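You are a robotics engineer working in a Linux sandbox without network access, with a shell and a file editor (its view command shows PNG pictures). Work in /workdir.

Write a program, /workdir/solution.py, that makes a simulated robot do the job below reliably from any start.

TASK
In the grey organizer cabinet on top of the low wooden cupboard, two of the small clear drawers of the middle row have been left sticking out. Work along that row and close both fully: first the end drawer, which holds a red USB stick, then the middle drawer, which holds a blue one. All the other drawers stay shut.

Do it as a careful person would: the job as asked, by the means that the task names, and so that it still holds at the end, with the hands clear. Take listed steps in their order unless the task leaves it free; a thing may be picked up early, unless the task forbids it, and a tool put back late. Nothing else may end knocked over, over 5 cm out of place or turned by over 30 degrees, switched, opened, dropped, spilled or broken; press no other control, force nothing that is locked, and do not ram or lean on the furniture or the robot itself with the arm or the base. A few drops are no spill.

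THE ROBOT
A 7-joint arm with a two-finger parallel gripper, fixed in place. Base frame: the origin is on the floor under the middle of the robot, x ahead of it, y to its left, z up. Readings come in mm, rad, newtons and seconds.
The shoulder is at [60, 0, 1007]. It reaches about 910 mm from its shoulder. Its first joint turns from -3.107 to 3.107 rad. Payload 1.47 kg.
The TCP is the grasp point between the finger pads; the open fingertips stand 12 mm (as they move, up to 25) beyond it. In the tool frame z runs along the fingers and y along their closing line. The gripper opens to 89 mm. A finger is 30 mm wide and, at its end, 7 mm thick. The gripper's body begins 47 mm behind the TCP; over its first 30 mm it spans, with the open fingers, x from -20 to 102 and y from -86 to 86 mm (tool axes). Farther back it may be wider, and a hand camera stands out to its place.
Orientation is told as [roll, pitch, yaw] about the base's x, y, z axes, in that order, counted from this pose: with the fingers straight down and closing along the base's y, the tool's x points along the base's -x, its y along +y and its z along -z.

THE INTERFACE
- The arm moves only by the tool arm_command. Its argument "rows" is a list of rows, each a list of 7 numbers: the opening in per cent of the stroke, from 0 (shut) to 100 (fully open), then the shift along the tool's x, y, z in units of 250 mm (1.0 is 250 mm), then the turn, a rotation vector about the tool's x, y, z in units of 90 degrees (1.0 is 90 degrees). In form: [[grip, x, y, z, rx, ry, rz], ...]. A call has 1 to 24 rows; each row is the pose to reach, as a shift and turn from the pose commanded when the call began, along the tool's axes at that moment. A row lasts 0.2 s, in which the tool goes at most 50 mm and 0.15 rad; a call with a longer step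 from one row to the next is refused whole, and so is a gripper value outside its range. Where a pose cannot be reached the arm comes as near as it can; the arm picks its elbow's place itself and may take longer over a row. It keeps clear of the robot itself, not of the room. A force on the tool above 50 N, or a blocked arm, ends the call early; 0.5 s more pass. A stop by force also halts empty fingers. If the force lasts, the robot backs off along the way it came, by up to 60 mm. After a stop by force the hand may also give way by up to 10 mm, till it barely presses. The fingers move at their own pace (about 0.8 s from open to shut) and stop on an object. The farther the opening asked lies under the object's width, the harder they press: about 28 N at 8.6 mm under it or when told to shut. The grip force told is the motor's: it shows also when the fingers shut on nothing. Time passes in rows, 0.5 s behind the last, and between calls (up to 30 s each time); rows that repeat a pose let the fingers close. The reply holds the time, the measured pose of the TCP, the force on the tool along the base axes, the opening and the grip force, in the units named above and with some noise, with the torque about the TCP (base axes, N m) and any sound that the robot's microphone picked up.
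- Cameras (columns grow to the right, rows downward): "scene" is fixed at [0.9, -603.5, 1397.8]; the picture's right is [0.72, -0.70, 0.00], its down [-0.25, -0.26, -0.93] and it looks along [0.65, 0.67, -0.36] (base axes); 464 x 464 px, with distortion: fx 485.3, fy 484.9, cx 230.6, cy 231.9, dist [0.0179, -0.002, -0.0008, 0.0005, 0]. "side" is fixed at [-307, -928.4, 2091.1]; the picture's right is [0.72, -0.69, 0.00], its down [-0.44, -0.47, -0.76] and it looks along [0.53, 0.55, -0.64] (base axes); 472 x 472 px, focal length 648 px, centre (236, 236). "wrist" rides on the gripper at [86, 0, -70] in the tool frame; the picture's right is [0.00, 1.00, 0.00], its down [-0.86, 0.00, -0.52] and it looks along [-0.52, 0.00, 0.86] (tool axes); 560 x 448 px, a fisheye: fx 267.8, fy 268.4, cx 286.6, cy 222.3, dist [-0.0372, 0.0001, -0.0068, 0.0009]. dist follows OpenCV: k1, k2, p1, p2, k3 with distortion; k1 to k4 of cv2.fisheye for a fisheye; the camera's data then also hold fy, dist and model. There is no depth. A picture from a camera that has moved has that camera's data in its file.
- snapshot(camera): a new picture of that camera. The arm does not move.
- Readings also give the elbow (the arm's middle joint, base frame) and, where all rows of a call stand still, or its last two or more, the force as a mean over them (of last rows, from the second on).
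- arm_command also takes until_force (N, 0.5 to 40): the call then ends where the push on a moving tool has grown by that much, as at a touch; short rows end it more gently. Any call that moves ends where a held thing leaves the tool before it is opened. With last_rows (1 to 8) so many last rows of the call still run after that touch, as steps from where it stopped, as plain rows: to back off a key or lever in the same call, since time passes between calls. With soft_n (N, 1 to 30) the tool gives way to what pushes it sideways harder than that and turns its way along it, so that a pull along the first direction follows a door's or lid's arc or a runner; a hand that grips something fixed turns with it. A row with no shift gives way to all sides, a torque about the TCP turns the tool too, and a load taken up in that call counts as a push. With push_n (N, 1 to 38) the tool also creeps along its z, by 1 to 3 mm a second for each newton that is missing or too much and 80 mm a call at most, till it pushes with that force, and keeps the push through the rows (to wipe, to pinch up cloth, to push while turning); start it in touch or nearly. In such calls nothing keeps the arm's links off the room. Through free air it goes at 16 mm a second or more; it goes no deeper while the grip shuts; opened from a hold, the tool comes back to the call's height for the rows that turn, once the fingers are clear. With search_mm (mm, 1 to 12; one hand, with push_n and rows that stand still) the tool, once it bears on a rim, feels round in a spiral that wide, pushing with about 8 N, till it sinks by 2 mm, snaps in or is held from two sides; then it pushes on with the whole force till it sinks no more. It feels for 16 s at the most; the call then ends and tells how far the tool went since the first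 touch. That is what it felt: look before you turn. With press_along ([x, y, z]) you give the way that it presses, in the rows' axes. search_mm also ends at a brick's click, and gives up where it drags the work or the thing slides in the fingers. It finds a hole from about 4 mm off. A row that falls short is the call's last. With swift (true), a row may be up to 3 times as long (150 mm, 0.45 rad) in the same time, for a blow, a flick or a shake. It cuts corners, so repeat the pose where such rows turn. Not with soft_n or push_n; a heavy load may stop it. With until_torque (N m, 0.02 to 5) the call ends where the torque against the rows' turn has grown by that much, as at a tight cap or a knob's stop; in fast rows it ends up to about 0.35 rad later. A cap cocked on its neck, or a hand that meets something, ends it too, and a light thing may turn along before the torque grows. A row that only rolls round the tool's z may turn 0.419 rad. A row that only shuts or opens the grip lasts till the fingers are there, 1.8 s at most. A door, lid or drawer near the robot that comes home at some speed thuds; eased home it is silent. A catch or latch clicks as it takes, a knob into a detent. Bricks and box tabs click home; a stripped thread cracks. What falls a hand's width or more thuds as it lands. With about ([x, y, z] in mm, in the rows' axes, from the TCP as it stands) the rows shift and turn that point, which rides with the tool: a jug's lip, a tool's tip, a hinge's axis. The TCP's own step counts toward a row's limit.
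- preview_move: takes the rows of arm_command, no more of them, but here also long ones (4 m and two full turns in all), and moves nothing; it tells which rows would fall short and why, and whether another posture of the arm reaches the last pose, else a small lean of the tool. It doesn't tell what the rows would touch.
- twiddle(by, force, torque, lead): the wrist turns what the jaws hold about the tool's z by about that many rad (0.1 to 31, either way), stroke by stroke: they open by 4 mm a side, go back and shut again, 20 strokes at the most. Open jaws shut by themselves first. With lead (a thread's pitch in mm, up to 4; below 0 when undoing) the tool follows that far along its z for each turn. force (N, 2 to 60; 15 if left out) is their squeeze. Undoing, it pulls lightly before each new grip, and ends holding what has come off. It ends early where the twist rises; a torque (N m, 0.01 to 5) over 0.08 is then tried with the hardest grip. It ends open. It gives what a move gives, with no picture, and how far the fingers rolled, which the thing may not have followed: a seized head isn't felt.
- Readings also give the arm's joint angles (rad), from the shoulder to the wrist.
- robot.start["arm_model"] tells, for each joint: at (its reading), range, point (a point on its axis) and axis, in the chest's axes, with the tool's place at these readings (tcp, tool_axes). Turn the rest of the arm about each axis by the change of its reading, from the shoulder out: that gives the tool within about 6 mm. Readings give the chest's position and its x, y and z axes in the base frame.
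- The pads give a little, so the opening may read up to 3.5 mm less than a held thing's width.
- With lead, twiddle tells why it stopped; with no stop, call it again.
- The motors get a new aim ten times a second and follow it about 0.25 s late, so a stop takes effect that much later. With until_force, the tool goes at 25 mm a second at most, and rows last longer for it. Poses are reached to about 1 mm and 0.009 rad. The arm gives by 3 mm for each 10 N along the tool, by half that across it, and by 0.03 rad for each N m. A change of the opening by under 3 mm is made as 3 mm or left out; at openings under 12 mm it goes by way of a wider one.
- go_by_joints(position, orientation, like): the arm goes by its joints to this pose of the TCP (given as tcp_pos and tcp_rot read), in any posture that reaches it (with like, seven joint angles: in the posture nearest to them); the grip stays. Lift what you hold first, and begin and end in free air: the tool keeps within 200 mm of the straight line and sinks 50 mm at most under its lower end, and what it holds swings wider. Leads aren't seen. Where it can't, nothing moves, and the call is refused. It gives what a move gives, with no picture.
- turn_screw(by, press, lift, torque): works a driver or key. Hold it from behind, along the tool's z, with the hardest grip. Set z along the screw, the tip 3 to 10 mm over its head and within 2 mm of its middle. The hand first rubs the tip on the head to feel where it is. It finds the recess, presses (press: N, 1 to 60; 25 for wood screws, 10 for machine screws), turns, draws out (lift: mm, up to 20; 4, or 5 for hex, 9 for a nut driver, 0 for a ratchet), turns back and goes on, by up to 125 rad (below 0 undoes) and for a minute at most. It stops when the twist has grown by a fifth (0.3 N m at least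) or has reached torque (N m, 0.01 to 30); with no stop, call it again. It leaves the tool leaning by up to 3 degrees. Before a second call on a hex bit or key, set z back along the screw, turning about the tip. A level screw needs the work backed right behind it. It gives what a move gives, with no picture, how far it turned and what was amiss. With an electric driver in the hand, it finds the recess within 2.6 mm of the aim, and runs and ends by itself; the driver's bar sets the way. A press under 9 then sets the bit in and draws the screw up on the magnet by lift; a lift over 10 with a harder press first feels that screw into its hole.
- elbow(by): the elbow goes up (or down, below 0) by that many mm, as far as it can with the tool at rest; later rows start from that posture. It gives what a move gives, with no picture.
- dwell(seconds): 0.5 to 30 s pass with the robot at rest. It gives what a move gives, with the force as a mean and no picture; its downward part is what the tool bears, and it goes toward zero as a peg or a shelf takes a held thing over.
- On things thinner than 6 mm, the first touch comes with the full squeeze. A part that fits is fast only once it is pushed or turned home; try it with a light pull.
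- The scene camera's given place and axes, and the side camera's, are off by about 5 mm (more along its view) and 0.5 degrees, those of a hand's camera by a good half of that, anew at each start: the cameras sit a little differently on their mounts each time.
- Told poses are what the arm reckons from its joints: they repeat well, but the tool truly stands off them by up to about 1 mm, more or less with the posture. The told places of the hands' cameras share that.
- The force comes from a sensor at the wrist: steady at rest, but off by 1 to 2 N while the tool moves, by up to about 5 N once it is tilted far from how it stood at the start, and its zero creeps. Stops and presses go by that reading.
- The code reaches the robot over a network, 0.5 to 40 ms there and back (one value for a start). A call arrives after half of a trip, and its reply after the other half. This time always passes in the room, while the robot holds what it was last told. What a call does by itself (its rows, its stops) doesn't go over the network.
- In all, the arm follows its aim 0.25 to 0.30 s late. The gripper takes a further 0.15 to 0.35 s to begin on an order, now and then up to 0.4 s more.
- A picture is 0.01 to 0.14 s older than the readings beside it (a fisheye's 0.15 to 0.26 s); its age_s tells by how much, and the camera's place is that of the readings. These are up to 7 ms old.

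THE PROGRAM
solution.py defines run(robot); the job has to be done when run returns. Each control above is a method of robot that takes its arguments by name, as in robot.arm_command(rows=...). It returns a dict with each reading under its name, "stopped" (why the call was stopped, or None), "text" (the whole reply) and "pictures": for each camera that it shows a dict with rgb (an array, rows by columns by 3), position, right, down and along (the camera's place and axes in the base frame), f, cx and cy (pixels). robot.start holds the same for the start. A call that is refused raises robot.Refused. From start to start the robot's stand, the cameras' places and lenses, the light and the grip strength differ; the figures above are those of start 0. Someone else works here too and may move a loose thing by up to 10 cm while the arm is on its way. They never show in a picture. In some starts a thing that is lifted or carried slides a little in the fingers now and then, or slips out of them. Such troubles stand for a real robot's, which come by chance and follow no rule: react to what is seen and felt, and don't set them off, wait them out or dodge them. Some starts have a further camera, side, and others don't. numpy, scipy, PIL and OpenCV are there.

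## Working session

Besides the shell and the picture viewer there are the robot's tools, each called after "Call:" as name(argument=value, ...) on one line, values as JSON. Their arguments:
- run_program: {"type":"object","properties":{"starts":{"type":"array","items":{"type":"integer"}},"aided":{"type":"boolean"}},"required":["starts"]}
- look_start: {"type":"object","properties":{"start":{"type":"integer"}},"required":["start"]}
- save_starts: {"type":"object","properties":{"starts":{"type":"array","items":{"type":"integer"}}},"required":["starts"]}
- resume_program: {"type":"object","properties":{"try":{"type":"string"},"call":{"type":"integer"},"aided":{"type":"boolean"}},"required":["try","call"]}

Start 0 reads:
time_s: 0.0
tcp_pos: [304.9, 99.6, 1241.0]
tcp_rot: [0.0, 0.0, -0.001]
ft_force: [0.0, 0.0, 0.0]
torque: [0.0, 0.0, 0.0]
grip_width: 89.0
grasp_force: 0.1
joint angles: [1.255, -0.627, -0.428, 1.689, -0.274, 2.018, -2.36]
elbow: [38.9, -133.1, 1272.0]
chest position: [0.0, -0.0, 1007.1]
chest axes: [[1.0, -0.0004, 0.0], [0.0004, 1.0, 0.0], [0.0, 0.0, 1.0]]
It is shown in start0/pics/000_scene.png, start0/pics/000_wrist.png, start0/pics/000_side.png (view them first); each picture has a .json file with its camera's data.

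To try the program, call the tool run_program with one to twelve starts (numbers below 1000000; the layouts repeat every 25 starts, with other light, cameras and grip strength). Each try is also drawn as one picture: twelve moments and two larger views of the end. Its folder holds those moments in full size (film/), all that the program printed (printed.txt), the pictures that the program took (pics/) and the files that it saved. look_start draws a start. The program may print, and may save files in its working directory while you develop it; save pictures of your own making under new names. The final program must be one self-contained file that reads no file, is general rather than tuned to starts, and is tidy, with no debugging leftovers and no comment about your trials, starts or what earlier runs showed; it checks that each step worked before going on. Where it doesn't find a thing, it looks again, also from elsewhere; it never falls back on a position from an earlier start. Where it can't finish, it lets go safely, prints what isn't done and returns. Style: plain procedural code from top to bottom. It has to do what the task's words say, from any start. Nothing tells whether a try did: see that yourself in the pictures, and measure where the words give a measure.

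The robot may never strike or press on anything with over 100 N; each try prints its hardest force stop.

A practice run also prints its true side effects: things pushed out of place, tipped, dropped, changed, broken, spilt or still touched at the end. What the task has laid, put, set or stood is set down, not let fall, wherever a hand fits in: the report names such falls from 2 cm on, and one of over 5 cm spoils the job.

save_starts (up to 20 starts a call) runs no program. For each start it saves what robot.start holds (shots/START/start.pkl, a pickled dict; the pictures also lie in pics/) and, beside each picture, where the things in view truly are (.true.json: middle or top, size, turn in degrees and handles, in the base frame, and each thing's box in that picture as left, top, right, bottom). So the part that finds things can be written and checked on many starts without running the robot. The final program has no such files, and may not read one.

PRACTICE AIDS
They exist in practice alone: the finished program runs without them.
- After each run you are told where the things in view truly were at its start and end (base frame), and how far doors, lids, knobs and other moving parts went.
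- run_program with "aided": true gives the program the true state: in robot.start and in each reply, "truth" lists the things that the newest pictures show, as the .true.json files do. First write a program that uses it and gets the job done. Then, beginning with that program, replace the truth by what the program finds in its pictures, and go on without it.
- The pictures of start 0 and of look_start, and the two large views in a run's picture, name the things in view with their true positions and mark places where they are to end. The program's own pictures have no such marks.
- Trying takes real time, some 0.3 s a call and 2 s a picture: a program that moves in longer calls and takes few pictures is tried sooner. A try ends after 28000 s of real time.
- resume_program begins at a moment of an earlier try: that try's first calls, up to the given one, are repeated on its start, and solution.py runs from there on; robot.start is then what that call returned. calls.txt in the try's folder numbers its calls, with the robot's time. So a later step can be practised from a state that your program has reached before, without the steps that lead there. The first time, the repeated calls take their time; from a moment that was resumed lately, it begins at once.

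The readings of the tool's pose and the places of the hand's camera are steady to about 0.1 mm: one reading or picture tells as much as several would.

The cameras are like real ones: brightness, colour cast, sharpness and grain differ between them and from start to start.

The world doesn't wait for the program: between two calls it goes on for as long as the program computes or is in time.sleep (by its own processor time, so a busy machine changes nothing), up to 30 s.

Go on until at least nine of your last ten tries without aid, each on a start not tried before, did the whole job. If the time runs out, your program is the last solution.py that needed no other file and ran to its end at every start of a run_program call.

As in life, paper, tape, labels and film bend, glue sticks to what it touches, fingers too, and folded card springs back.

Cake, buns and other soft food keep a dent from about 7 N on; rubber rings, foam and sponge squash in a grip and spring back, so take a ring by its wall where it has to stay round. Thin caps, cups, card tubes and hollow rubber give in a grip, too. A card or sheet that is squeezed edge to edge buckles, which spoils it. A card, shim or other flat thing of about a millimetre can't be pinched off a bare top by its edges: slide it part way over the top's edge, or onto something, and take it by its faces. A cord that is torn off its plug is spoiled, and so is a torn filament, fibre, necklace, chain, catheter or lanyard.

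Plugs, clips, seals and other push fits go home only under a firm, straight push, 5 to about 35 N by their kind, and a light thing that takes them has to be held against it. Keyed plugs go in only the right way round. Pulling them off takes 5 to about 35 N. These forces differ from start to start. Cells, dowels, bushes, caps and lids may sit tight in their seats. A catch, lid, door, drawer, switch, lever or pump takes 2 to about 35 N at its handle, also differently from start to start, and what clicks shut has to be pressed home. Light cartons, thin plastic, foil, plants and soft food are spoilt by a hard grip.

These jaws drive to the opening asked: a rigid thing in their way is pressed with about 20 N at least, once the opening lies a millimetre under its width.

```bash
cd /workdir; ls -laR . | head -50; cat start0/pics/*.json
```

```text
.:
total 16
drwxr-xr-x  4 agent agent 4096 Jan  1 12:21 .
drwxr-xr-x 22 root  root  4096 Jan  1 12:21 ..
drwxr-xr-x  2 agent agent 4096 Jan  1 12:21 pics
drwxr-xr-x  3 agent agent 4096 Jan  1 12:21 start0

./pics:
total 8
drwxr-xr-x 2 agent agent 4096 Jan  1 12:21 .
drwxr-xr-x 4 agent agent 4096 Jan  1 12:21 ..

./start0:
total 12
drwxr-xr-x 3 agent agent 4096 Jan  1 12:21 .
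drwxr-xr-x 4 agent agent 4096 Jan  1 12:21 ..
drwxr-xr-x 2 agent agent 4096 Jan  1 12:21 pics

./start0/pics:
total 844
drwxr-xr-x 2 agent agent   4096 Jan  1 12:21 .
drwxr-xr-x 3 agent agent   4096 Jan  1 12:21 ..
-rw-r--r-- 1 agent agent    273 Jan  1  1970 000_scene.json
-rw-r--r-- 1 agent agent 289421 Jan  1  1970 000_scene.png
-rw-r--r-- 1 agent agent    197 Jan  1  1970 000_side.json
-rw-r--r-- 1 agent agent 275961 Jan  1  1970 000_side.png
-rw-r--r-- 1 agent agent    271 Jan  1  1970 000_wrist.json
-rw-r--r-- 1 agent agent 270827 Jan  1  1970 000_wrist.png
{"position": [0.9, -603.5, 1397.8], "right": [0.7188, -0.6952, 0.0], "down": [-0.2522, -0.2608, -0.9319], "along": [0.6478, 0.6699, -0.3628], "f": 485.3, "cx": 230.6, "cy": 231.9, "fy": 484.9, "dist": [0.0179, -0.002, -0.0008, 0.0005, 0], "model": "radial", "age_s": 0.026}{"position": [-307.0, -928.4, 2091.1], "right": [0.7248, -0.689, 0.0], "down": [-0.4441, -0.4672, -0.7646], "along": [0.5268, 0.5542, -0.6445], "f": 648.4, "cx": 236.0, "cy": 236.0, "age_s": 0.046}{"position": [218.1, 99.6, 1311.6], "right": [0.0022, 1.0, -0.0005], "down": [0.8556, -0.0015, 0.5177], "along": [0.5177, -0.0016, -0.8556], "f": 267.8, "cx": 286.6, "cy": 222.3, "fy": 268.4, "dist": [-0.0372, 0.0001, -0.0068, 0.0009], "model": "fisheye", "age_s": 0.173}
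```

View /workdir/start0/pics/000_scene.png

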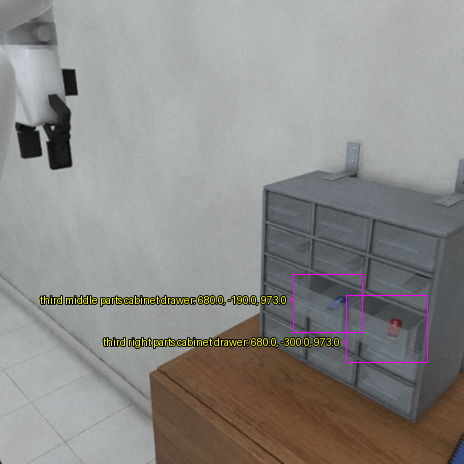

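View /workdir/start0/pics/000_wrist.png

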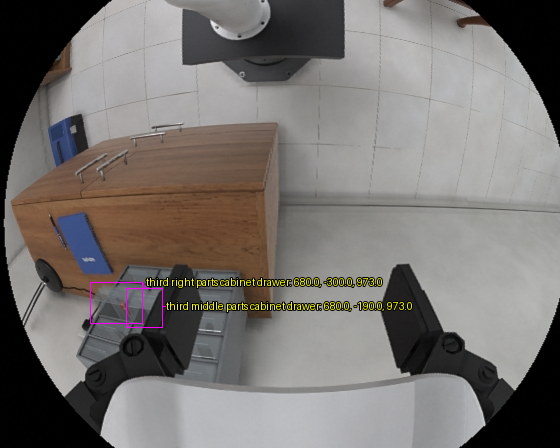

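View /workdir/start0/pics/000_side.png

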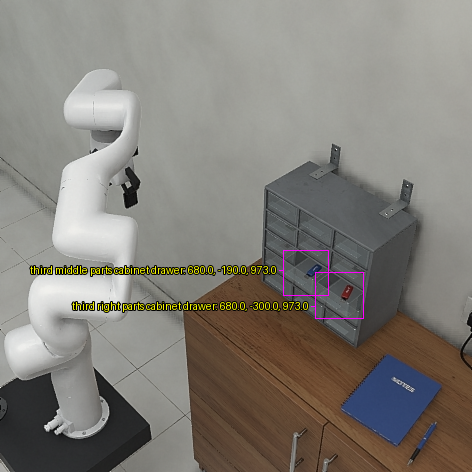

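Call:
save_starts(starts=[0,1,2,3,4,5,6,7,8,9,10,11,12,13,14,15,16,17,18,19])

```text
shots/0: start.pkl, pics/000_scene.true.json, pics/000_wrist.true.json, pics/000_side.true.json
shots/1: start.pkl, pics/000_scene.true.json, pics/000_wrist.true.json, pics/000_side.true.json
shots/2: start.pkl, pics/000_scene.true.json, pics/000_wrist.true.json, pics/000_side.true.json
shots/3: start.pkl, pics/000_scene.true.json, pics/000_wrist.true.json, pics/000_side.true.json
shots/4: start.pkl, pics/000_scene.true.json, pics/000_wrist.true.json, pics/000_side.true.json
shots/5: start.pkl, pics/000_scene.true.json, pics/000_wrist.true.json, pics/000_side.true.json
shots/6: start.pkl, pics/000_scene.true.json, pics/000_wrist.true.json, pics/000_side.true.json
shots/7: start.pkl, pics/000_scene.true.json, pics/000_wrist.true.json, pics/000_side.true.json
shots/8: start.pkl, pics/000_scene.true.json, pics/000_wrist.true.json, pics/000_side.true.json
shots/9: start.pkl, pics/000_scene.true.json, pics/000_wrist.true.json, pics/000_side.true.json
shots/10: start.pkl, pics/000_scene.true.json, pics/000_wrist.true.json, pics/000_side.true.json
shots/11: start.pkl, pics/000_scene.true.json, pics/000_wrist.true.json, pics/000_side.true.json
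shots/12: start.pkl, pics/000_scene.true.json, pics/000_wrist.true.json, pics/000_side.true.json
shots/13: start.pkl, pics/000_scene.true.json, pics/000_wrist.true.json, pics/000_side.true.json
shots/14: start.pkl, pics/000_scene.true.json, pics/000_wrist.true.json, pics/000_side.true.json
shots/15: start.pkl, pics/000_scene.true.json, pics/000_wrist.true.json, pics/000_side.true.json
shots/16: start.pkl, pics/000_scene.true.json, pics/000_wrist.true.json, pics/000_side.true.json
shots/17: start.pkl, pics/000_scene.true.json, pics/000_wrist.true.json, pics/000_side.true.json
shots/18: start.pkl, pics/000_scene.true.json, pics/000_wrist.true.json, pics/000_side.true.json
shots/19: start.pkl, pics/000_scene.true.json, pics/000_wrist.true.json, pics/000_side.true.json
```

```bash
cd /workdir; ls shots/0 shots/0/pics; cat shots/0/pics/*.true.json; python3 -c "
import pickle
d=pickle.load(open('shots/0/start.pkl','rb'))
for k,v in d.items():
    if k=='pictures':
        for c,p in v.items(): print(c,{a:(b if a!='rgb' else b.shape) for a,b in p.items()})
    else: print(k,v)
"; nproc; free -g; python3 -c "import cv2,scipy,numpy;print(cv2.__version__,scipy.__version__,numpy.__version__)"
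```

```text
shots/0:
pics
start.pkl

shots/0/pics:
000_scene.json
000_scene.png
000_scene.true.json
000_side.json
000_side.png
000_side.true.json
000_wrist.json
000_wrist.png
000_wrist.true.json
{"time_s": 0.0, "things": [{"name": "third right parts cabinet drawer", "centre": [680.0, -300.0, 973.0], "handles": [[592.0, -300.0, 989.0]], "moves": "slides", "axis": [-1.0, 0.0, 0.0], "now": 50.0, "shut_open": [0.0, 133.0], "box": [346, 295, 427, 362]}, {"name": "third middle parts cabinet drawer", "centre": [680.0, -190.0, 973.0], "handles": [[592.0, -190.0, 989.0]], "moves": "slides", "axis": [-1.0, 0.0, 0.0], "now": 50.0, "shut_open": [0.0, 133.0], "box": [293, 274, 362, 332]}]}{"time_s": 0.0, "things": [{"name": "third right parts cabinet drawer", "centre": [680.0, -300.0, 973.0], "handles": [[592.0, -300.0, 989.0]], "moves": "slides", "axis": [-1.0, 0.0, 0.0], "now": 50.0, "shut_open": [0.0, 133.0], "box": [315, 272, 363, 318]}, {"name": "third middle parts cabinet drawer", "centre": [680.0, -190.0, 973.0], "handles": [[592.0, -190.0, 989.0]], "moves": "slides", "axis": [-1.0, 0.0, 0.0], "now": 50.0, "shut_open": [0.0, 133.0], "box": [283, 250, 328, 295]}]}{"time_s": 0.0, "things": [{"name": "third right parts cabinet drawer", "centre": [680.0, -300.0, 973.0], "handles": [[592.0, -300.0, 989.0]], "moves": "slides", "axis": [-1.0, 0.0, 0.0], "now": 50.0, "shut_open": [0.0, 133.0], "box": [90, 282, 142, 323]}, {"name": "third middle parts cabinet drawer", "centre": [680.0, -190.0, 973.0], "handles": [[592.0, -190.0, 989.0]], "moves": "slides", "axis": [-1.0, 0.0, 0.0], "now": 50.0, "shut_open": [0.0, 133.0], "box": [126, 288, 162, 327]}]}stopped None
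text time_s: 0.0
tcp_pos: [304.9, 99.6, 1241.0]
tcp_rot: [0.0, 0.0, -0.001]
ft_force: [0.0, 0.0, 0.0]
torque: [0.0, 0.0, 0.0]
grip_width: 89.0
grasp_force: 0.1
joint angles: [1.255, -0.627, -0.428, 1.689, -0.274, 2.018, -2.36]
elbow: [38.9, -133.1, 1272.0]
chest position: [0.0, -0.0, 1007.1]
chest axes: [[1.0, -0.0004, 0.0], [0.0004, 1.0, 0.0], [0.0, 0.0, 1.0]]
time_s 0.0
tcp_pos [304.9, 99.6, 1241.0]
tcp_rot [0.0, 0.0, -0.001]
ft_force [0.0, 0.0, 0.0]
torque [0.0, 0.0, 0.0]
grip_width 89.0
grasp_force 0.1
joint angles [1.255, -0.627, -0.428, 1.689, -0.274, 2.018, -2.36]
elbow [38.9, -133.1, 1272.0]
chest position [0.0, -0.0, 1007.1]
chest axes [[1.0, -0.0004, 0.0], [0.0004, 1.0, 0.0], [0.0, 0.0, 1.0]]
scene {'position': array([ 9.0000e-01, -6.0350e+02,  1.3978e+03]), 'right': array([ 0.7188, -0.6952,  0.    ]), 'down': array([-0.2522, -0.2608, -0.9319]), 'along': array([ 0.6478,  0.6699, -0.3628]), 'f': 485.3, 'cx': 230.6, 'cy': 231.9, 'fy': 484.9, 'dist': array([ 0.0179, -0.002 , -0.0008,  0.0005,  0.    ]), 'model': 'radial', 'age_s': 0.026, 'rgb': (464, 464, 3)}
wrist {'position': array([ 218.1,   99.6, 1311.6]), 'right': array([ 2.2e-03,  1.0e+00, -5.0e-04]), 'down': array([ 0.8556, -0.0015,  0.5177]), 'along': array([ 0.5177, -0.0016, -0.8556]), 'f': 267.8, 'cx': 286.6, 'cy': 222.3, 'fy': 268.4, 'dist': array([-0.0372,  0.0001, -0.0068,  0.0009]), 'model': 'fisheye', 'age_s': 0.173, 'rgb': (448, 560, 3)}
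side {'position': array([-307. , -928.4, 2091.1]), 'right': array([ 0.7248, -0.689 ,  0.    ]), 'down': array([-0.4441, -0.4672, -0.7646]), 'along': array([ 0.5268,  0.5542, -0.6445]), 'f': 648.4, 'cx': 236.0, 'cy': 236.0, 'age_s': 0.046, 'rgb': (472, 472, 3)}
arm_model {'at': [1.25524, -0.62622, -0.42795, 1.69018, -0.27349, 2.01847, -2.35916], 'range': [[-3.05433, 3.05433], [-2.02458, 2.05949], [-3.05433, 3.05433], [-0.05236, 3.15905], [-3.05433, 3.05433], [-1.65806, 3.10669], [-3.05433, 3.05433]], 'point': [[60.0, 0.0, 0.0], [60.0, 0.0, 0.0], [6.7, -163.3, 237.4], [39.4, -133.2, 265.4], [250.6, 46.4, 480.9], [250.6, 46.4, 480.9], [304.6, 99.9, 383.9]], 'axis': [[0.0, 0.0, 1.0], [-0.9506, 0.3104, 0.0], [-0.1819, -0.5572, 0.8102], [-0.7605, 0.6021, 0.2433], [0.6406, 0.6342, 0.4329], [-0.7035, 0.7107, -0.0002], [0.0002, 0.0, -1.0]], 'slides': [False, False, False, False, False, False, False], 'tcp': [304.6, 99.9, 234.1], 'tool_axes': [[-1.0, 0.0022, -0.0002], [0.0022, 1.0, 0.0], [0.0002, 0.0, -1.0]]}
2
               total        used        free      shared  buff/cache   available
Mem:               3           0           3           0           0           3
Swap:              0           0           0
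4.12.0 1.16.1 2.3.5
```

Call:
save_starts(starts=[20,21,22,23,24])

```text
shots/20: start.pkl, pics/000_scene.true.json, pics/000_wrist.true.json, pics/000_side.true.json
shots/21: start.pkl, pics/000_scene.true.json, pics/000_wrist.true.json, pics/000_side.true.json
shots/22: start.pkl, pics/000_scene.true.json, pics/000_wrist.true.json, pics/000_side.true.json
shots/23: start.pkl, pics/000_scene.true.json, pics/000_wrist.true.json, pics/000_side.true.json
shots/24: start.pkl, pics/000_scene.true.json, pics/000_wrist.true.json, pics/000_side.true.json
```

```bash
cd /workdir; cat > dev_list.py <<'E'
import pickle,json,sys,numpy as np,cv2
S=range(25)
for s in S:
    d=pickle.load(open(f'shots/{s}/start.pkl','rb'))
    th={}
    for c in d['pictures']:
        for t in json.load(open(f'shots/{s}/pics/000_{c}.true.json'))['things']: th[t['name']]=t
    print(s,d['tcp_pos'],d['tcp_rot'],d['chest position'],list(d['pictures']),d['pictures']['scene']['position'],d['pictures']['scene']['f'],d['pictures']['scene']['rgb'].shape)
    for n,t in th.items(): print('    ',n,t.get('centre'),t.get('handles'),t.get('axis'),t.get('now'),t.get('shut_open'))
for c in ['scene','side','wrist']:
    ims=[]
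    for s in S:
        d=pickle.load(open(f'shots/{s}/start.pkl','rb'))
        im=d['pictures'][c]['rgb'] if c in d['pictures'] else np.zeros((400,400,3),np.uint8)
        im=cv2.resize(im,(400,400),interpolation=cv2.INTER_AREA)[:,:,::-1].copy()
        cv2.putText(im,str(s),(5,25),0,0.9,(0,255,255),2)
        ims.append(im)
    cv2.imwrite(f'pics/all_{c}.png',np.vstack([np.hstack(ims[i*5:i*5+5]) for i in range(5)]))
E
python3 dev_list.py
```

```text
0 [304.9, 99.6, 1241.0] [0.0, 0.0, -0.001] [0.0, -0.0, 1007.1] ['scene', 'wrist', 'side'] [ 9.0000e-01 -6.0350e+02  1.3978e+03] 485.3 (464, 464, 3)
     third right parts cabinet drawer [680.0, -300.0, 973.0] [[592.0, -300.0, 989.0]] [-1.0, 0.0, 0.0] 50.0 [0.0, 133.0]
     third middle parts cabinet drawer [680.0, -190.0, 973.0] [[592.0, -190.0, 989.0]] [-1.0, 0.0, 0.0] 50.0 [0.0, 133.0]
1 [405.0, 224.1, 1244.9] [0.0, 0.0, 0.0] [-0.1, 0.0, 1007.1] ['scene', 'wrist', 'side'] [ 484.2 -353.3 1255.7] 619.9 (464, 464, 3)
     third right parts cabinet drawer [657.0, 375.0, 973.0] [[595.0, 313.0, 989.0]] [-0.71, -0.71, 0.0] 50.0 [0.0, 133.0]
     third middle parts cabinet drawer [580.0, 452.0, 973.0] [[518.0, 390.0, 989.0]] [-0.71, -0.71, 0.0] 50.0 [0.0, 133.0]
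     top middle parts cabinet drawer [615.0, 488.0, 1102.0] [[553.0, 426.0, 1118.0]] [-0.71, -0.71, 0.0] 0.0 [0.0, 133.0]
     top right parts cabinet drawer [692.0, 410.0, 1102.0] [[630.0, 348.0, 1118.0]] [-0.71, -0.71, 0.0] 0.0 [0.0, 133.0]
     usb stick [525.0, 552.0, 965.0] None None None None
     top left parts cabinet drawer [538.0, 565.0, 1102.0] [[476.0, 503.0, 1118.0]] [-0.71, -0.71, 0.0] 0.0 [0.0, 133.0]
     1 GB memory module [609.0, 482.0, 1026.0] None None None None
     second middle parts cabinet drawer [615.0, 488.0, 1038.0] [[553.0, 426.0, 1053.0]] [-0.71, -0.71, 0.0] 0.0 [0.0, 133.0]
     16 GB memory module [686.0, 405.0, 1026.0] None None None None
     second right parts cabinet drawer [692.0, 410.0, 1038.0] [[630.0, 348.0, 1053.0]] [-0.71, -0.71, 0.0] 0.0 [0.0, 133.0]
     2 GB memory module [532.0, 559.0, 1026.0] None None None None
     second left parts cabinet drawer [538.0, 565.0, 1038.0] [[476.0, 503.0, 1053.0]] [-0.71, -0.71, 0.0] 0.0 [0.0, 133.0]
2 [382.9, 96.9, 1222.6] [0.0, 0.002, 0.0] [0.1, -0.0, 1007.0] ['scene', 'wrist', 'side'] [  28.8 -414.5 1377.6] 611.5 (464, 464, 3)
     third right parts cabinet drawer [730.0, -150.0, 973.0] [[642.0, -150.0, 989.0]] [-1.0, 0.0, 0.0] 50.0 [0.0, 133.0]
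     third middle parts cabinet drawer [730.0, -40.0, 973.0] [[642.0, -40.0, 989.0]] [-1.0, 0.0, 0.0] 50.0 [0.0, 133.0]
     top left parts cabinet drawer [780.0, 69.0, 1102.0] [[692.0, 69.0, 1118.0]] [-1.0, 0.0, 0.0] 0.0 [0.0, 133.0]
     2 GB memory module [772.0, 69.0, 1026.0] None None None None
     top middle parts cabinet drawer [780.0, -40.0, 1102.0] [[692.0, -40.0, 1118.0]] [-1.0, 0.0, 0.0] 0.0 [0.0, 133.0]
     second left parts cabinet drawer [780.0, 69.0, 1038.0] [[692.0, 69.0, 1053.0]] [-1.0, 0.0, 0.0] 0.0 [0.0, 133.0]
     usb stick [711.0, -40.0, 965.0] None None None None
3 [402.9, -227.7, 1174.0] [0.0, 0.0, 0.0] [0.0, -0.0, 1007.0] ['scene', 'wrist', 'side'] [-122.  -832.1 1629.2] 619.9 (464, 464, 3)
     third right parts cabinet drawer [680.0, -299.0, 973.0] [[592.0, -299.0, 989.0]] [-1.0, 0.0, 0.0] 50.0 [0.0, 133.0]
     third middle parts cabinet drawer [680.0, -190.0, 973.0] [[592.0, -190.0, 989.0]] [-1.0, 0.0, 0.0] 50.0 [0.0, 133.0]
     top middle parts cabinet drawer [730.0, -190.0, 1102.0] [[642.0, -190.0, 1118.0]] [-1.0, 0.0, 0.0] 0.0 [0.0, 133.0]
     usb stick [711.0, -81.0, 965.0] None None None None
     top right parts cabinet drawer [730.0, -299.0, 1102.0] [[642.0, -299.0, 1118.0]] [-1.0, 0.0, 0.0] 0.0 [0.0, 133.0]
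     1 GB memory module [721.0, -190.0, 1026.0] None None None None
     second middle parts cabinet drawer [730.0, -190.0, 1038.0] [[642.0, -190.0, 1053.0]] [-1.0, 0.0, 0.0] 0.0 [0.0, 133.0]
     16 GB memory module [722.0, -299.0, 1026.0] None None None None
     second right parts cabinet drawer [730.0, -299.0, 1038.0] [[642.0, -299.0, 1053.0]] [-1.0, 0.0, 0.0] 0.0 [0.0, 133.0]
     top left parts cabinet drawer [730.0, -81.0, 1102.0] [[642.0, -81.0, 1118.0]] [-1.0, 0.0, 0.0] 0.0 [0.0, 133.0]
     2 GB memory module [721.0, -81.0, 1026.0] None None None None
     second left parts cabinet drawer [730.0, -81.0, 1038.0] [[642.0, -81.0, 1053.0]] [-1.0, 0.0, 0.0] 0.0 [0.0, 133.0]
     third left parts cabinet drawer [730.0, -81.0, 973.0] [[642.0, -81.0, 989.0]] [-1.0, 0.0, 0.0] 0.0 [0.0, 133.0]
     fourth middle parts cabinet drawer [730.0, -190.0, 909.0] [[642.0, -190.0, 924.0]] [-1.0, 0.0, 0.0] 0.0 [0.0, 133.0]
4 [388.6, 49.8, 1215.8] [0.0, 0.0, 0.0] [0.0, 0.1, 1006.9] ['scene', 'wrist', 'side'] [ 426.6 -395.5 1362. ] 619.9 (464, 464, 3)
     third right parts cabinet drawer [657.0, 375.0, 973.0] [[595.0, 313.0, 989.0]] [-0.71, -0.71, 0.0] 50.0 [0.0, 133.0]
     third middle parts cabinet drawer [579.0, 452.0, 973.0] [[518.0, 390.0, 989.0]] [-0.71, -0.71, 0.0] 50.0 [0.0, 133.0]
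5 [298.9, 115.6, 1192.7] [0.0, -0.001, 0.0] [0.0, -0.0, 1007.1] ['scene', 'wrist', 'side'] [  49.4 -511.2 1409.6] 529.8 (464, 464, 3)
     third right parts cabinet drawer [730.0, -149.0, 973.0] [[642.0, -149.0, 989.0]] [-1.0, 0.0, 0.0] 50.0 [0.0, 133.0]
     third middle parts cabinet drawer [730.0, -40.0, 973.0] [[642.0, -40.0, 989.0]] [-1.0, 0.0, 0.0] 50.0 [0.0, 133.0]
6 [299.5, -266.6, 1254.1] [0.002, 0.0, 0.002] [-0.0, 0.1, 1007.0] ['scene', 'wrist', 'side'] [ -28.5 -613.3 1362.5] 619.9 (464, 464, 3)
     third right parts cabinet drawer [680.0, -300.0, 973.0] [[592.0, -300.0, 989.0]] [-1.0, 0.0, 0.0] 50.0 [0.0, 133.0]
     third middle parts cabinet drawer [680.0, -190.0, 973.0] [[592.0, -190.0, 989.0]] [-1.0, 0.0, 0.0] 50.0 [0.0, 133.0]
7 [259.4, 304.4, 1249.8] [0.0, 0.0, 0.0] [0.1, -0.1, 1007.1] ['scene', 'wrist', 'side'] [ 477.7 -198.5 1560. ] 585.7 (464, 464, 3)
     third right parts cabinet drawer [657.0, 375.0, 973.0] [[595.0, 313.0, 989.0]] [-0.71, -0.71, 0.0] 50.0 [0.0, 133.0]
     third middle parts cabinet drawer [580.0, 452.0, 973.0] [[518.0, 390.0, 989.0]] [-0.71, -0.71, 0.0] 50.0 [0.0, 133.0]
     top left parts cabinet drawer [538.0, 565.0, 1102.0] [[476.0, 503.0, 1118.0]] [-0.71, -0.71, 0.0] 0.0 [0.0, 133.0]
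     top middle parts cabinet drawer [615.0, 488.0, 1102.0] [[553.0, 426.0, 1118.0]] [-0.71, -0.71, 0.0] 0.0 [0.0, 133.0]
     2 GB memory module [532.0, 559.0, 1026.0] None None None None
     second left parts cabinet drawer [538.0, 565.0, 1038.0] [[476.0, 503.0, 1053.0]] [-0.71, -0.71, 0.0] 0.0 [0.0, 133.0]
     usb stick [567.0, 439.0, 965.0] None None None None
8 [278.7, -369.6, 1193.4] [0.0, 0.0, 0.0] [0.0, 0.0, 1007.3] ['scene', 'wrist', 'side'] [ 204.8  442.8 1400.9] 619.9 (464, 464, 3)
     third right parts cabinet drawer [730.0, -149.0, 973.0] [[642.0, -149.0, 989.0]] [-1.0, 0.0, 0.0] 50.0 [0.0, 133.0]
     third middle parts cabinet drawer [730.0, -40.0, 973.0] [[642.0, -40.0, 989.0]] [-1.0, 0.0, 0.0] 50.0 [0.0, 133.0]
9 [284.8, -269.0, 1183.4] [0.0, 0.0, 0.0] [-0.1, 0.1, 1007.0] ['scene', 'wrist', 'side'] [ -38.8 -653.  1289.3] 619.9 (464, 464, 3)
     third right parts cabinet drawer [680.0, -300.0, 973.0] [[592.0, -300.0, 989.0]] [-1.0, 0.0, 0.0] 50.0 [0.0, 133.0]
     third middle parts cabinet drawer [680.0, -190.0, 973.0] [[592.0, -190.0, 989.0]] [-1.0, 0.0, 0.0] 50.0 [0.0, 133.0]
     usb stick [661.0, -190.0, 965.0] None None None None
10 [319.7, 226.1, 1241.6] [0.002, 0.0, 0.0] [0.1, -0.0, 1006.9] ['scene', 'wrist', 'side'] [ 361.2 -638.8 1516. ] 619.9 (464, 464, 3)
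     third right parts cabinet drawer [657.0, 375.0, 973.0] [[595.0, 313.0, 989.0]] [-0.71, -0.71, 0.0] 50.0 [0.0, 133.0]
     third middle parts cabinet drawer [579.0, 452.0, 973.0] [[518.0, 390.0, 989.0]] [-0.71, -0.71, 0.0] 50.0 [0.0, 133.0]
     top middle parts cabinet drawer [615.0, 488.0, 1102.0] [[553.0, 426.0, 1118.0]] [-0.71, -0.71, 0.0] 0.0 [0.0, 133.0]
     top left parts cabinet drawer [538.0, 565.0, 1102.0] [[476.0, 503.0, 1118.0]] [-0.71, -0.71, 0.0] 0.0 [0.0, 133.0]
     usb stick [644.0, 362.0, 965.0] None None None None
     top right parts cabinet drawer [692.0, 410.0, 1102.0] [[630.0, 348.0, 1118.0]] [-0.71, -0.71, 0.0] 0.0 [0.0, 133.0]
     1 GB memory module [609.0, 482.0, 1026.0] None None None None
     second middle parts cabinet drawer [615.0, 488.0, 1038.0] [[553.0, 426.0, 1053.0]] [-0.71, -0.71, 0.0] 0.0 [0.0, 133.0]
     2 GB memory module [532.0, 559.0, 1026.0] None None None None
11 [390.8, 26.5, 1151.4] [0.0, 0.0, 0.0] [-0.1, -0.0, 1007.1] ['scene', 'wrist', 'side'] [  36.  -459.7 1313.8] 619.9 (464, 464, 3)
     third right parts cabinet drawer [730.0, -149.0, 973.0] [[642.0, -149.0, 989.0]] [-1.0, 0.0, 0.0] 50.0 [0.0, 133.0]
     third middle parts cabinet drawer [730.0, -40.0, 973.0] [[642.0, -40.0, 989.0]] [-1.0, 0.0, 0.0] 50.0 [0.0, 133.0]
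     usb stick [761.0, 69.0, 965.0] None None None None
     top left parts cabinet drawer [780.0, 69.0, 1102.0] [[692.0, 69.0, 1118.0]] [-1.0, 0.0, 0.0] 0.0 [0.0, 133.0]
     top middle parts cabinet drawer [780.0, -40.0, 1102.0] [[692.0, -40.0, 1118.0]] [-1.0, 0.0, 0.0] 0.0 [0.0, 133.0]
     2 GB memory module [771.0, 69.0, 1026.0] None None None None
     1 GB memory module [771.0, -40.0, 1026.0] None None None None
     second left parts cabinet drawer [780.0, 69.0, 1038.0] [[692.0, 69.0, 1053.0]] [-1.0, 0.0, 0.0] 0.0 [0.0, 133.0]
     second middle parts cabinet drawer [780.0, -40.0, 1038.0] [[692.0, -40.0, 1053.0]] [-1.0, 0.0, 0.0] 0.0 [0.0, 133.0]
     top right parts cabinet drawer [780.0, -149.0, 1102.0] [[692.0, -149.0, 1118.0]] [-1.0, 0.0, 0.0] 0.0 [0.0, 133.0]
     third left parts cabinet drawer [780.0, 69.0, 973.0] [[692.0, 69.0, 989.0]] [-1.0, 0.0, 0.0] 0.0 [0.0, 133.0]
     16 GB memory module [772.0, -149.0, 1026.0] None None None None
     second right parts cabinet drawer [780.0, -149.0, 1038.0] [[692.0, -149.0, 1053.0]] [-1.0, 0.0, 0.0] 0.0 [0.0, 133.0]
12 [307.8, -241.2, 1240.4] [0.0, -0.002, 0.0] [-0.1, -0.1, 1007.1] ['scene', 'wrist', 'side'] [ -14.1 -626.6 1350.2] 619.9 (464, 464, 3)
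     third right parts cabinet drawer [680.0, -300.0, 973.0] [[592.0, -300.0, 989.0]] [-1.0, 0.0, 0.0] 50.0 [0.0, 133.0]
     third middle parts cabinet drawer [680.0, -190.0, 973.0] [[592.0, -190.0, 989.0]] [-1.0, 0.0, 0.0] 50.0 [0.0, 133.0]
     top middle parts cabinet drawer [730.0, -190.0, 1102.0] [[642.0, -190.0, 1118.0]] [-1.0, 0.0, 0.0] 0.0 [0.0, 133.0]
     top right parts cabinet drawer [730.0, -300.0, 1102.0] [[642.0, -300.0, 1118.0]] [-1.0, 0.0, 0.0] 0.0 [0.0, 133.0]
13 [369.6, 22.1, 1230.8] [0.0, 0.002, 0.0] [-0.1, -0.0, 1006.9] ['scene', 'wrist', 'side'] [ 463.7 -442.2 1302.8] 619.9 (464, 464, 3)
     third right parts cabinet drawer [657.0, 375.0, 973.0] [[595.0, 313.0, 989.0]] [-0.71, -0.71, 0.0] 50.0 [0.0, 133.0]
     third middle parts cabinet drawer [579.0, 452.0, 973.0] [[518.0, 390.0, 989.0]] [-0.71, -0.71, 0.0] 50.0 [0.0, 133.0]
14 [367.8, -121.2, 1194.7] [0.0, 0.0, 0.0] [-0.0, -0.1, 1006.9] ['scene', 'wrist', 'side'] [  99.  -522.3 1393.5] 619.9 (464, 464, 3)
     third right parts cabinet drawer [730.0, -150.0, 973.0] [[642.0, -150.0, 989.0]] [-1.0, 0.0, 0.0] 50.0 [0.0, 133.0]
     third middle parts cabinet drawer [730.0, -40.0, 973.0] [[642.0, -40.0, 989.0]] [-1.0, 0.0, 0.0] 50.0 [0.0, 133.0]
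     usb stick [711.0, -40.0, 965.0] None None None None
     top right parts cabinet drawer [780.0, -150.0, 1102.0] [[692.0, -150.0, 1118.0]] [-1.0, 0.0, 0.0] 0.0 [0.0, 133.0]
     top middle parts cabinet drawer [780.0, -40.0, 1102.0] [[692.0, -40.0, 1118.0]] [-1.0, 0.0, 0.0] 0.0 [0.0, 133.0]
     16 GB memory module [771.0, -150.0, 1026.0] None None None None
     second right parts cabinet drawer [780.0, -150.0, 1038.0] [[692.0, -150.0, 1053.0]] [-1.0, 0.0, 0.0] 0.0 [0.0, 133.0]
     1 GB memory module [771.0, -40.0, 1026.0] None None None None
     second middle parts cabinet drawer [780.0, -40.0, 1038.0] [[692.0, -40.0, 1053.0]] [-1.0, 0.0, 0.0] 0.0 [0.0, 133.0]
15 [362.0, 64.5, 1243.0] [0.0, 0.0, -0.002] [0.0, -0.2, 1006.9] ['scene', 'wrist', 'side'] [ 189.1 -364.3 1633.8] 567.5 (464, 464, 3)
     third right parts cabinet drawer [730.0, -150.0, 973.0] [[642.0, -150.0, 989.0]] [-1.0, 0.0, 0.0] 50.0 [0.0, 133.0]
     third middle parts cabinet drawer [730.0, -40.0, 973.0] [[642.0, -40.0, 989.0]] [-1.0, 0.0, 0.0] 50.0 [0.0, 133.0]
     top left parts cabinet drawer [780.0, 69.0, 1102.0] [[692.0, 69.0, 1118.0]] [-1.0, 0.0, 0.0] 0.0 [0.0, 133.0]
16 [372.0, -122.2, 1230.8] [0.0, 0.0, -0.002] [0.0, -0.1, 1007.1] ['scene', 'wrist', 'side'] [ 250.4 -475.6 1592.7] 619.9 (464, 464, 3)
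     third right parts cabinet drawer [730.0, -150.0, 973.0] [[642.0, -150.0, 989.0]] [-1.0, 0.0, 0.0] 50.0 [0.0, 133.0]
     third middle parts cabinet drawer [730.0, -40.0, 973.0] [[642.0, -40.0, 989.0]] [-1.0, 0.0, 0.0] 50.0 [0.0, 133.0]
     top right parts cabinet drawer [780.0, -150.0, 1102.0] [[692.0, -150.0, 1118.0]] [-1.0, 0.0, 0.0] 0.0 [0.0, 133.0]
     usb stick [711.0, -40.0, 965.0] None None None None
     top middle parts cabinet drawer [780.0, -40.0, 1102.0] [[692.0, -40.0, 1118.0]] [-1.0, 0.0, 0.0] 0.0 [0.0, 133.0]
     16 GB memory module [771.0, -150.0, 1026.0] None None None None
17 [341.3, 151.4, 1159.8] [0.0, 0.0, 0.0] [-0.0, -0.1, 1007.0] ['scene', 'wrist', 'side'] [ 187.  -327.2 1672.6] 619.9 (464, 464, 3)
     third right parts cabinet drawer [730.0, -150.0, 973.0] [[642.0, -150.0, 989.0]] [-1.0, 0.0, 0.0] 50.0 [0.0, 133.0]
     third middle parts cabinet drawer [730.0, -40.0, 973.0] [[642.0, -40.0, 989.0]] [-1.0, 0.0, 0.0] 50.0 [0.0, 133.0]
     top left parts cabinet drawer [780.0, 69.0, 1102.0] [[692.0, 69.0, 1118.0]] [-1.0, 0.0, 0.0] 0.0 [0.0, 133.0]
18 [317.1, 45.5, 1228.2] [-0.002, 0.002, 0.0] [-0.0, -0.0, 1007.0] ['scene', 'wrist', 'side'] [  93.7 -554.9 1396.2] 577.7 (464, 464, 3)
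     third right parts cabinet drawer [730.0, -150.0, 973.0] [[642.0, -150.0, 989.0]] [-1.0, 0.0, 0.0] 50.0 [0.0, 133.0]
     third middle parts cabinet drawer [730.0, -40.0, 973.0] [[642.0, -40.0, 989.0]] [-1.0, 0.0, 0.0] 50.0 [0.0, 133.0]
19 [438.1, -126.9, 1188.0] [-0.002, 0.0, 0.0] [-0.1, -0.0, 1007.0] ['scene', 'wrist', 'side'] [ 204.  -605.  1355.6] 619.9 (464, 464, 3)
     third right parts cabinet drawer [730.0, -150.0, 973.0] [[642.0, -150.0, 989.0]] [-1.0, 0.0, 0.0] 50.0 [0.0, 133.0]
     third middle parts cabinet drawer [730.0, -40.0, 973.0] [[642.0, -40.0, 989.0]] [-1.0, 0.0, 0.0] 50.0 [0.0, 133.0]
     top right parts cabinet drawer [780.0, -150.0, 1102.0] [[692.0, -150.0, 1118.0]] [-1.0, 0.0, 0.0] 0.0 [0.0, 133.0]
     usb stick [762.0, 69.0, 965.0] None None None None
     top middle parts cabinet drawer [780.0, -40.0, 1102.0] [[692.0, -40.0, 1118.0]] [-1.0, 0.0, 0.0] 0.0 [0.0, 133.0]
     16 GB memory module [771.0, -150.0, 1026.0] None None None None
     second right parts cabinet drawer [780.0, -150.0, 1038.0] [[692.0, -150.0, 1053.0]] [-1.0, 0.0, 0.0] 0.0 [0.0, 133.0]
     1 GB memory module [771.0, -40.0, 1026.0] None None None None
     second middle parts cabinet drawer [780.0, -40.0, 1038.0] [[692.0, -40.0, 1053.0]] [-1.0, 0.0, 0.0] 0.0 [0.0, 133.0]
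     top left parts cabinet drawer [780.0, 69.0, 1102.0] [[692.0, 69.0, 1118.0]] [-1.0, 0.0, 0.0] 0.0 [0.0, 133.0]
     2 GB memory module [772.0, 69.0, 1026.0] None None None None
     second left parts cabinet drawer [780.0, 69.0, 1038.0] [[692.0, 69.0, 1053.0]] [-1.0, 0.0, 0.0] 0.0 [0.0, 133.0]
     fourth right parts cabinet drawer [780.0, -150.0, 909.0] [[692.0, -150.0, 924.0]] [-1.0, 0.0, 0.0] 0.0 [0.0, 133.0]
     third left parts cabinet drawer [780.0, 69.0, 973.0] [[692.0, 69.0, 989.0]] [-1.0, 0.0, 0.0] 0.0 [0.0, 133.0]
20 [385.0, 71.1, 1235.7] [0.002, 0.0, 0.0] [0.1, -0.0, 1006.9] ['scene', 'wrist', 'side'] [ 170.9 -473.3 1504.3] 596.0 (464, 464, 3)
     third right parts cabinet drawer [730.0, -149.0, 973.0] [[642.0, -149.0, 989.0]] [-1.0, 0.0, 0.0] 50.0 [0.0, 133.0]
     third middle parts cabinet drawer [730.0, -40.0, 973.0] [[642.0, -40.0, 989.0]] [-1.0, 0.0, 0.0] 50.0 [0.0, 133.0]
     top left parts cabinet drawer [780.0, 69.0, 1102.0] [[692.0, 69.0, 1118.0]] [-1.0, 0.0, 0.0] 0.0 [0.0, 133.0]
     top middle parts cabinet drawer [780.0, -40.0, 1102.0] [[692.0, -40.0, 1118.0]] [-1.0, 0.0, 0.0] 0.0 [0.0, 133.0]
     2 GB memory module [771.0, 69.0, 1026.0] None None None None
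     usb stick [711.0, -40.0, 965.0] None None None None
     second left parts cabinet drawer [780.0, 69.0, 1038.0] [[692.0, 69.0, 1053.0]] [-1.0, 0.0, 0.0] 0.0 [0.0, 133.0]
21 [414.1, -27.1, 1169.1] [0.0, 0.0, 0.0] [0.1, 0.1, 1006.9] ['scene', 'wrist', 'side'] [ 195.8 -609.8 1331.1] 619.9 (464, 464, 3)
     third right parts cabinet drawer [730.0, -150.0, 973.0] [[642.0, -150.0, 989.0]] [-1.0, 0.0, 0.0] 50.0 [0.0, 133.0]
     third middle parts cabinet drawer [730.0, -40.0, 973.0] [[642.0, -40.0, 989.0]] [-1.0, 0.0, 0.0] 50.0 [0.0, 133.0]
     usb stick [762.0, 69.0, 965.0] None None None None
     top middle parts cabinet drawer [780.0, -40.0, 1102.0] [[692.0, -40.0, 1118.0]] [-1.0, 0.0, 0.0] 0.0 [0.0, 133.0]
     top left parts cabinet drawer [780.0, 69.0, 1102.0] [[692.0, 69.0, 1118.0]] [-1.0, 0.0, 0.0] 0.0 [0.0, 133.0]
     1 GB memory module [771.0, -40.0, 1026.0] None None None None
     second middle parts cabinet drawer [780.0, -40.0, 1038.0] [[692.0, -40.0, 1053.0]] [-1.0, 0.0, 0.0] 0.0 [0.0, 133.0]
     top right parts cabinet drawer [780.0, -150.0, 1102.0] [[692.0, -150.0, 1118.0]] [-1.0, 0.0, 0.0] 0.0 [0.0, 133.0]
     2 GB memory module [772.0, 69.0, 1026.0] None None None None
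     second left parts cabinet drawer [780.0, 69.0, 1038.0] [[692.0, 69.0, 1053.0]] [-1.0, 0.0, 0.0] 0.0 [0.0, 133.0]
     16 GB memory module [771.0, -150.0, 1026.0] None None None None
     second right parts cabinet drawer [780.0, -150.0, 1038.0] [[692.0, -150.0, 1053.0]] [-1.0, 0.0, 0.0] 0.0 [0.0, 133.0]
     third left parts cabinet drawer [780.0, 69.0, 973.0] [[692.0, 69.0, 989.0]] [-1.0, 0.0, 0.0] 0.0 [0.0, 133.0]
     fourth middle parts cabinet drawer [780.0, -40.0, 909.0] [[692.0, -40.0, 924.0]] [-1.0, 0.0, 0.0] 0.0 [0.0, 133.0]
22 [435.5, 51.4, 1227.3] [0.0, 0.0, -0.002] [0.1, 0.2, 1006.9] ['scene', 'wrist', 'side'] [  73.5 -507.5 1271.8] 619.9 (464, 464, 3)
     third right parts cabinet drawer [730.0, -150.0, 973.0] [[642.0, -150.0, 989.0]] [-1.0, 0.0, 0.0] 50.0 [0.0, 133.0]
     third middle parts cabinet drawer [730.0, -40.0, 973.0] [[642.0, -40.0, 989.0]] [-1.0, 0.0, 0.0] 50.0 [0.0, 133.0]
     top left parts cabinet drawer [780.0, 69.0, 1102.0] [[692.0, 69.0, 1118.0]] [-1.0, 0.0, 0.0] 0.0 [0.0, 133.0]
     top middle parts cabinet drawer [780.0, -40.0, 1102.0] [[692.0, -40.0, 1118.0]] [-1.0, 0.0, 0.0] 0.0 [0.0, 133.0]
     2 GB memory module [772.0, 69.0, 1026.0] None None None None
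     second left parts cabinet drawer [780.0, 69.0, 1038.0] [[692.0, 69.0, 1053.0]] [-1.0, 0.0, 0.0] 0.0 [0.0, 133.0]
     usb stick [711.0, -150.0, 965.0] None None None None
     1 GB memory module [771.0, -40.0, 1026.0] None None None None
     second middle parts cabinet drawer [780.0, -40.0, 1038.0] [[692.0, -40.0, 1053.0]] [-1.0, 0.0, 0.0] 0.0 [0.0, 133.0]
     top right parts cabinet drawer [780.0, -150.0, 1102.0] [[692.0, -150.0, 1118.0]] [-1.0, 0.0, 0.0] 0.0 [0.0, 133.0]
     third left parts cabinet drawer [780.0, 69.0, 973.0] [[692.0, 69.0, 989.0]] [-1.0, 0.0, 0.0] 0.0 [0.0, 133.0]
     16 GB memory module [771.0, -150.0, 1026.0] None None None None
     second right parts cabinet drawer [780.0, -150.0, 1038.0] [[692.0, -150.0, 1053.0]] [-1.0, 0.0, 0.0] 0.0 [0.0, 133.0]
23 [335.9, -319.9, 1146.5] [0.0, 0.0, -0.002] [-0.1, -0.1, 1007.2] ['scene', 'wrist', 'side'] [ 226.8  422.9 1404.6] 619.9 (464, 464, 3)
     third right parts cabinet drawer [730.0, -150.0, 973.0] [[642.0, -150.0, 989.0]] [-1.0, 0.0, 0.0] 50.0 [0.0, 133.0]
     third middle parts cabinet drawer [730.0, -40.0, 973.0] [[642.0, -40.0, 989.0]] [-1.0, 0.0, 0.0] 50.0 [0.0, 133.0]
     pen [590.0, -480.0, 825.0] None None None None
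     notebook [640.0, -360.0, 826.0] None None None None
24 [303.8, 100.2, 1234.1] [0.0, 0.0, -0.002] [0.1, 0.1, 1007.0] ['scene', 'wrist', 'side'] [  -7.4 -500.3 1308.4] 619.9 (464, 464, 3)
     third right parts cabinet drawer [730.0, -150.0, 973.0] [[642.0, -150.0, 989.0]] [-1.0, 0.0, 0.0] 50.0 [0.0, 133.0]
     third middle parts cabinet drawer [730.0, -40.0, 973.0] [[642.0, -40.0, 989.0]] [-1.0, 0.0, 0.0] 50.0 [0.0, 133.0]
```

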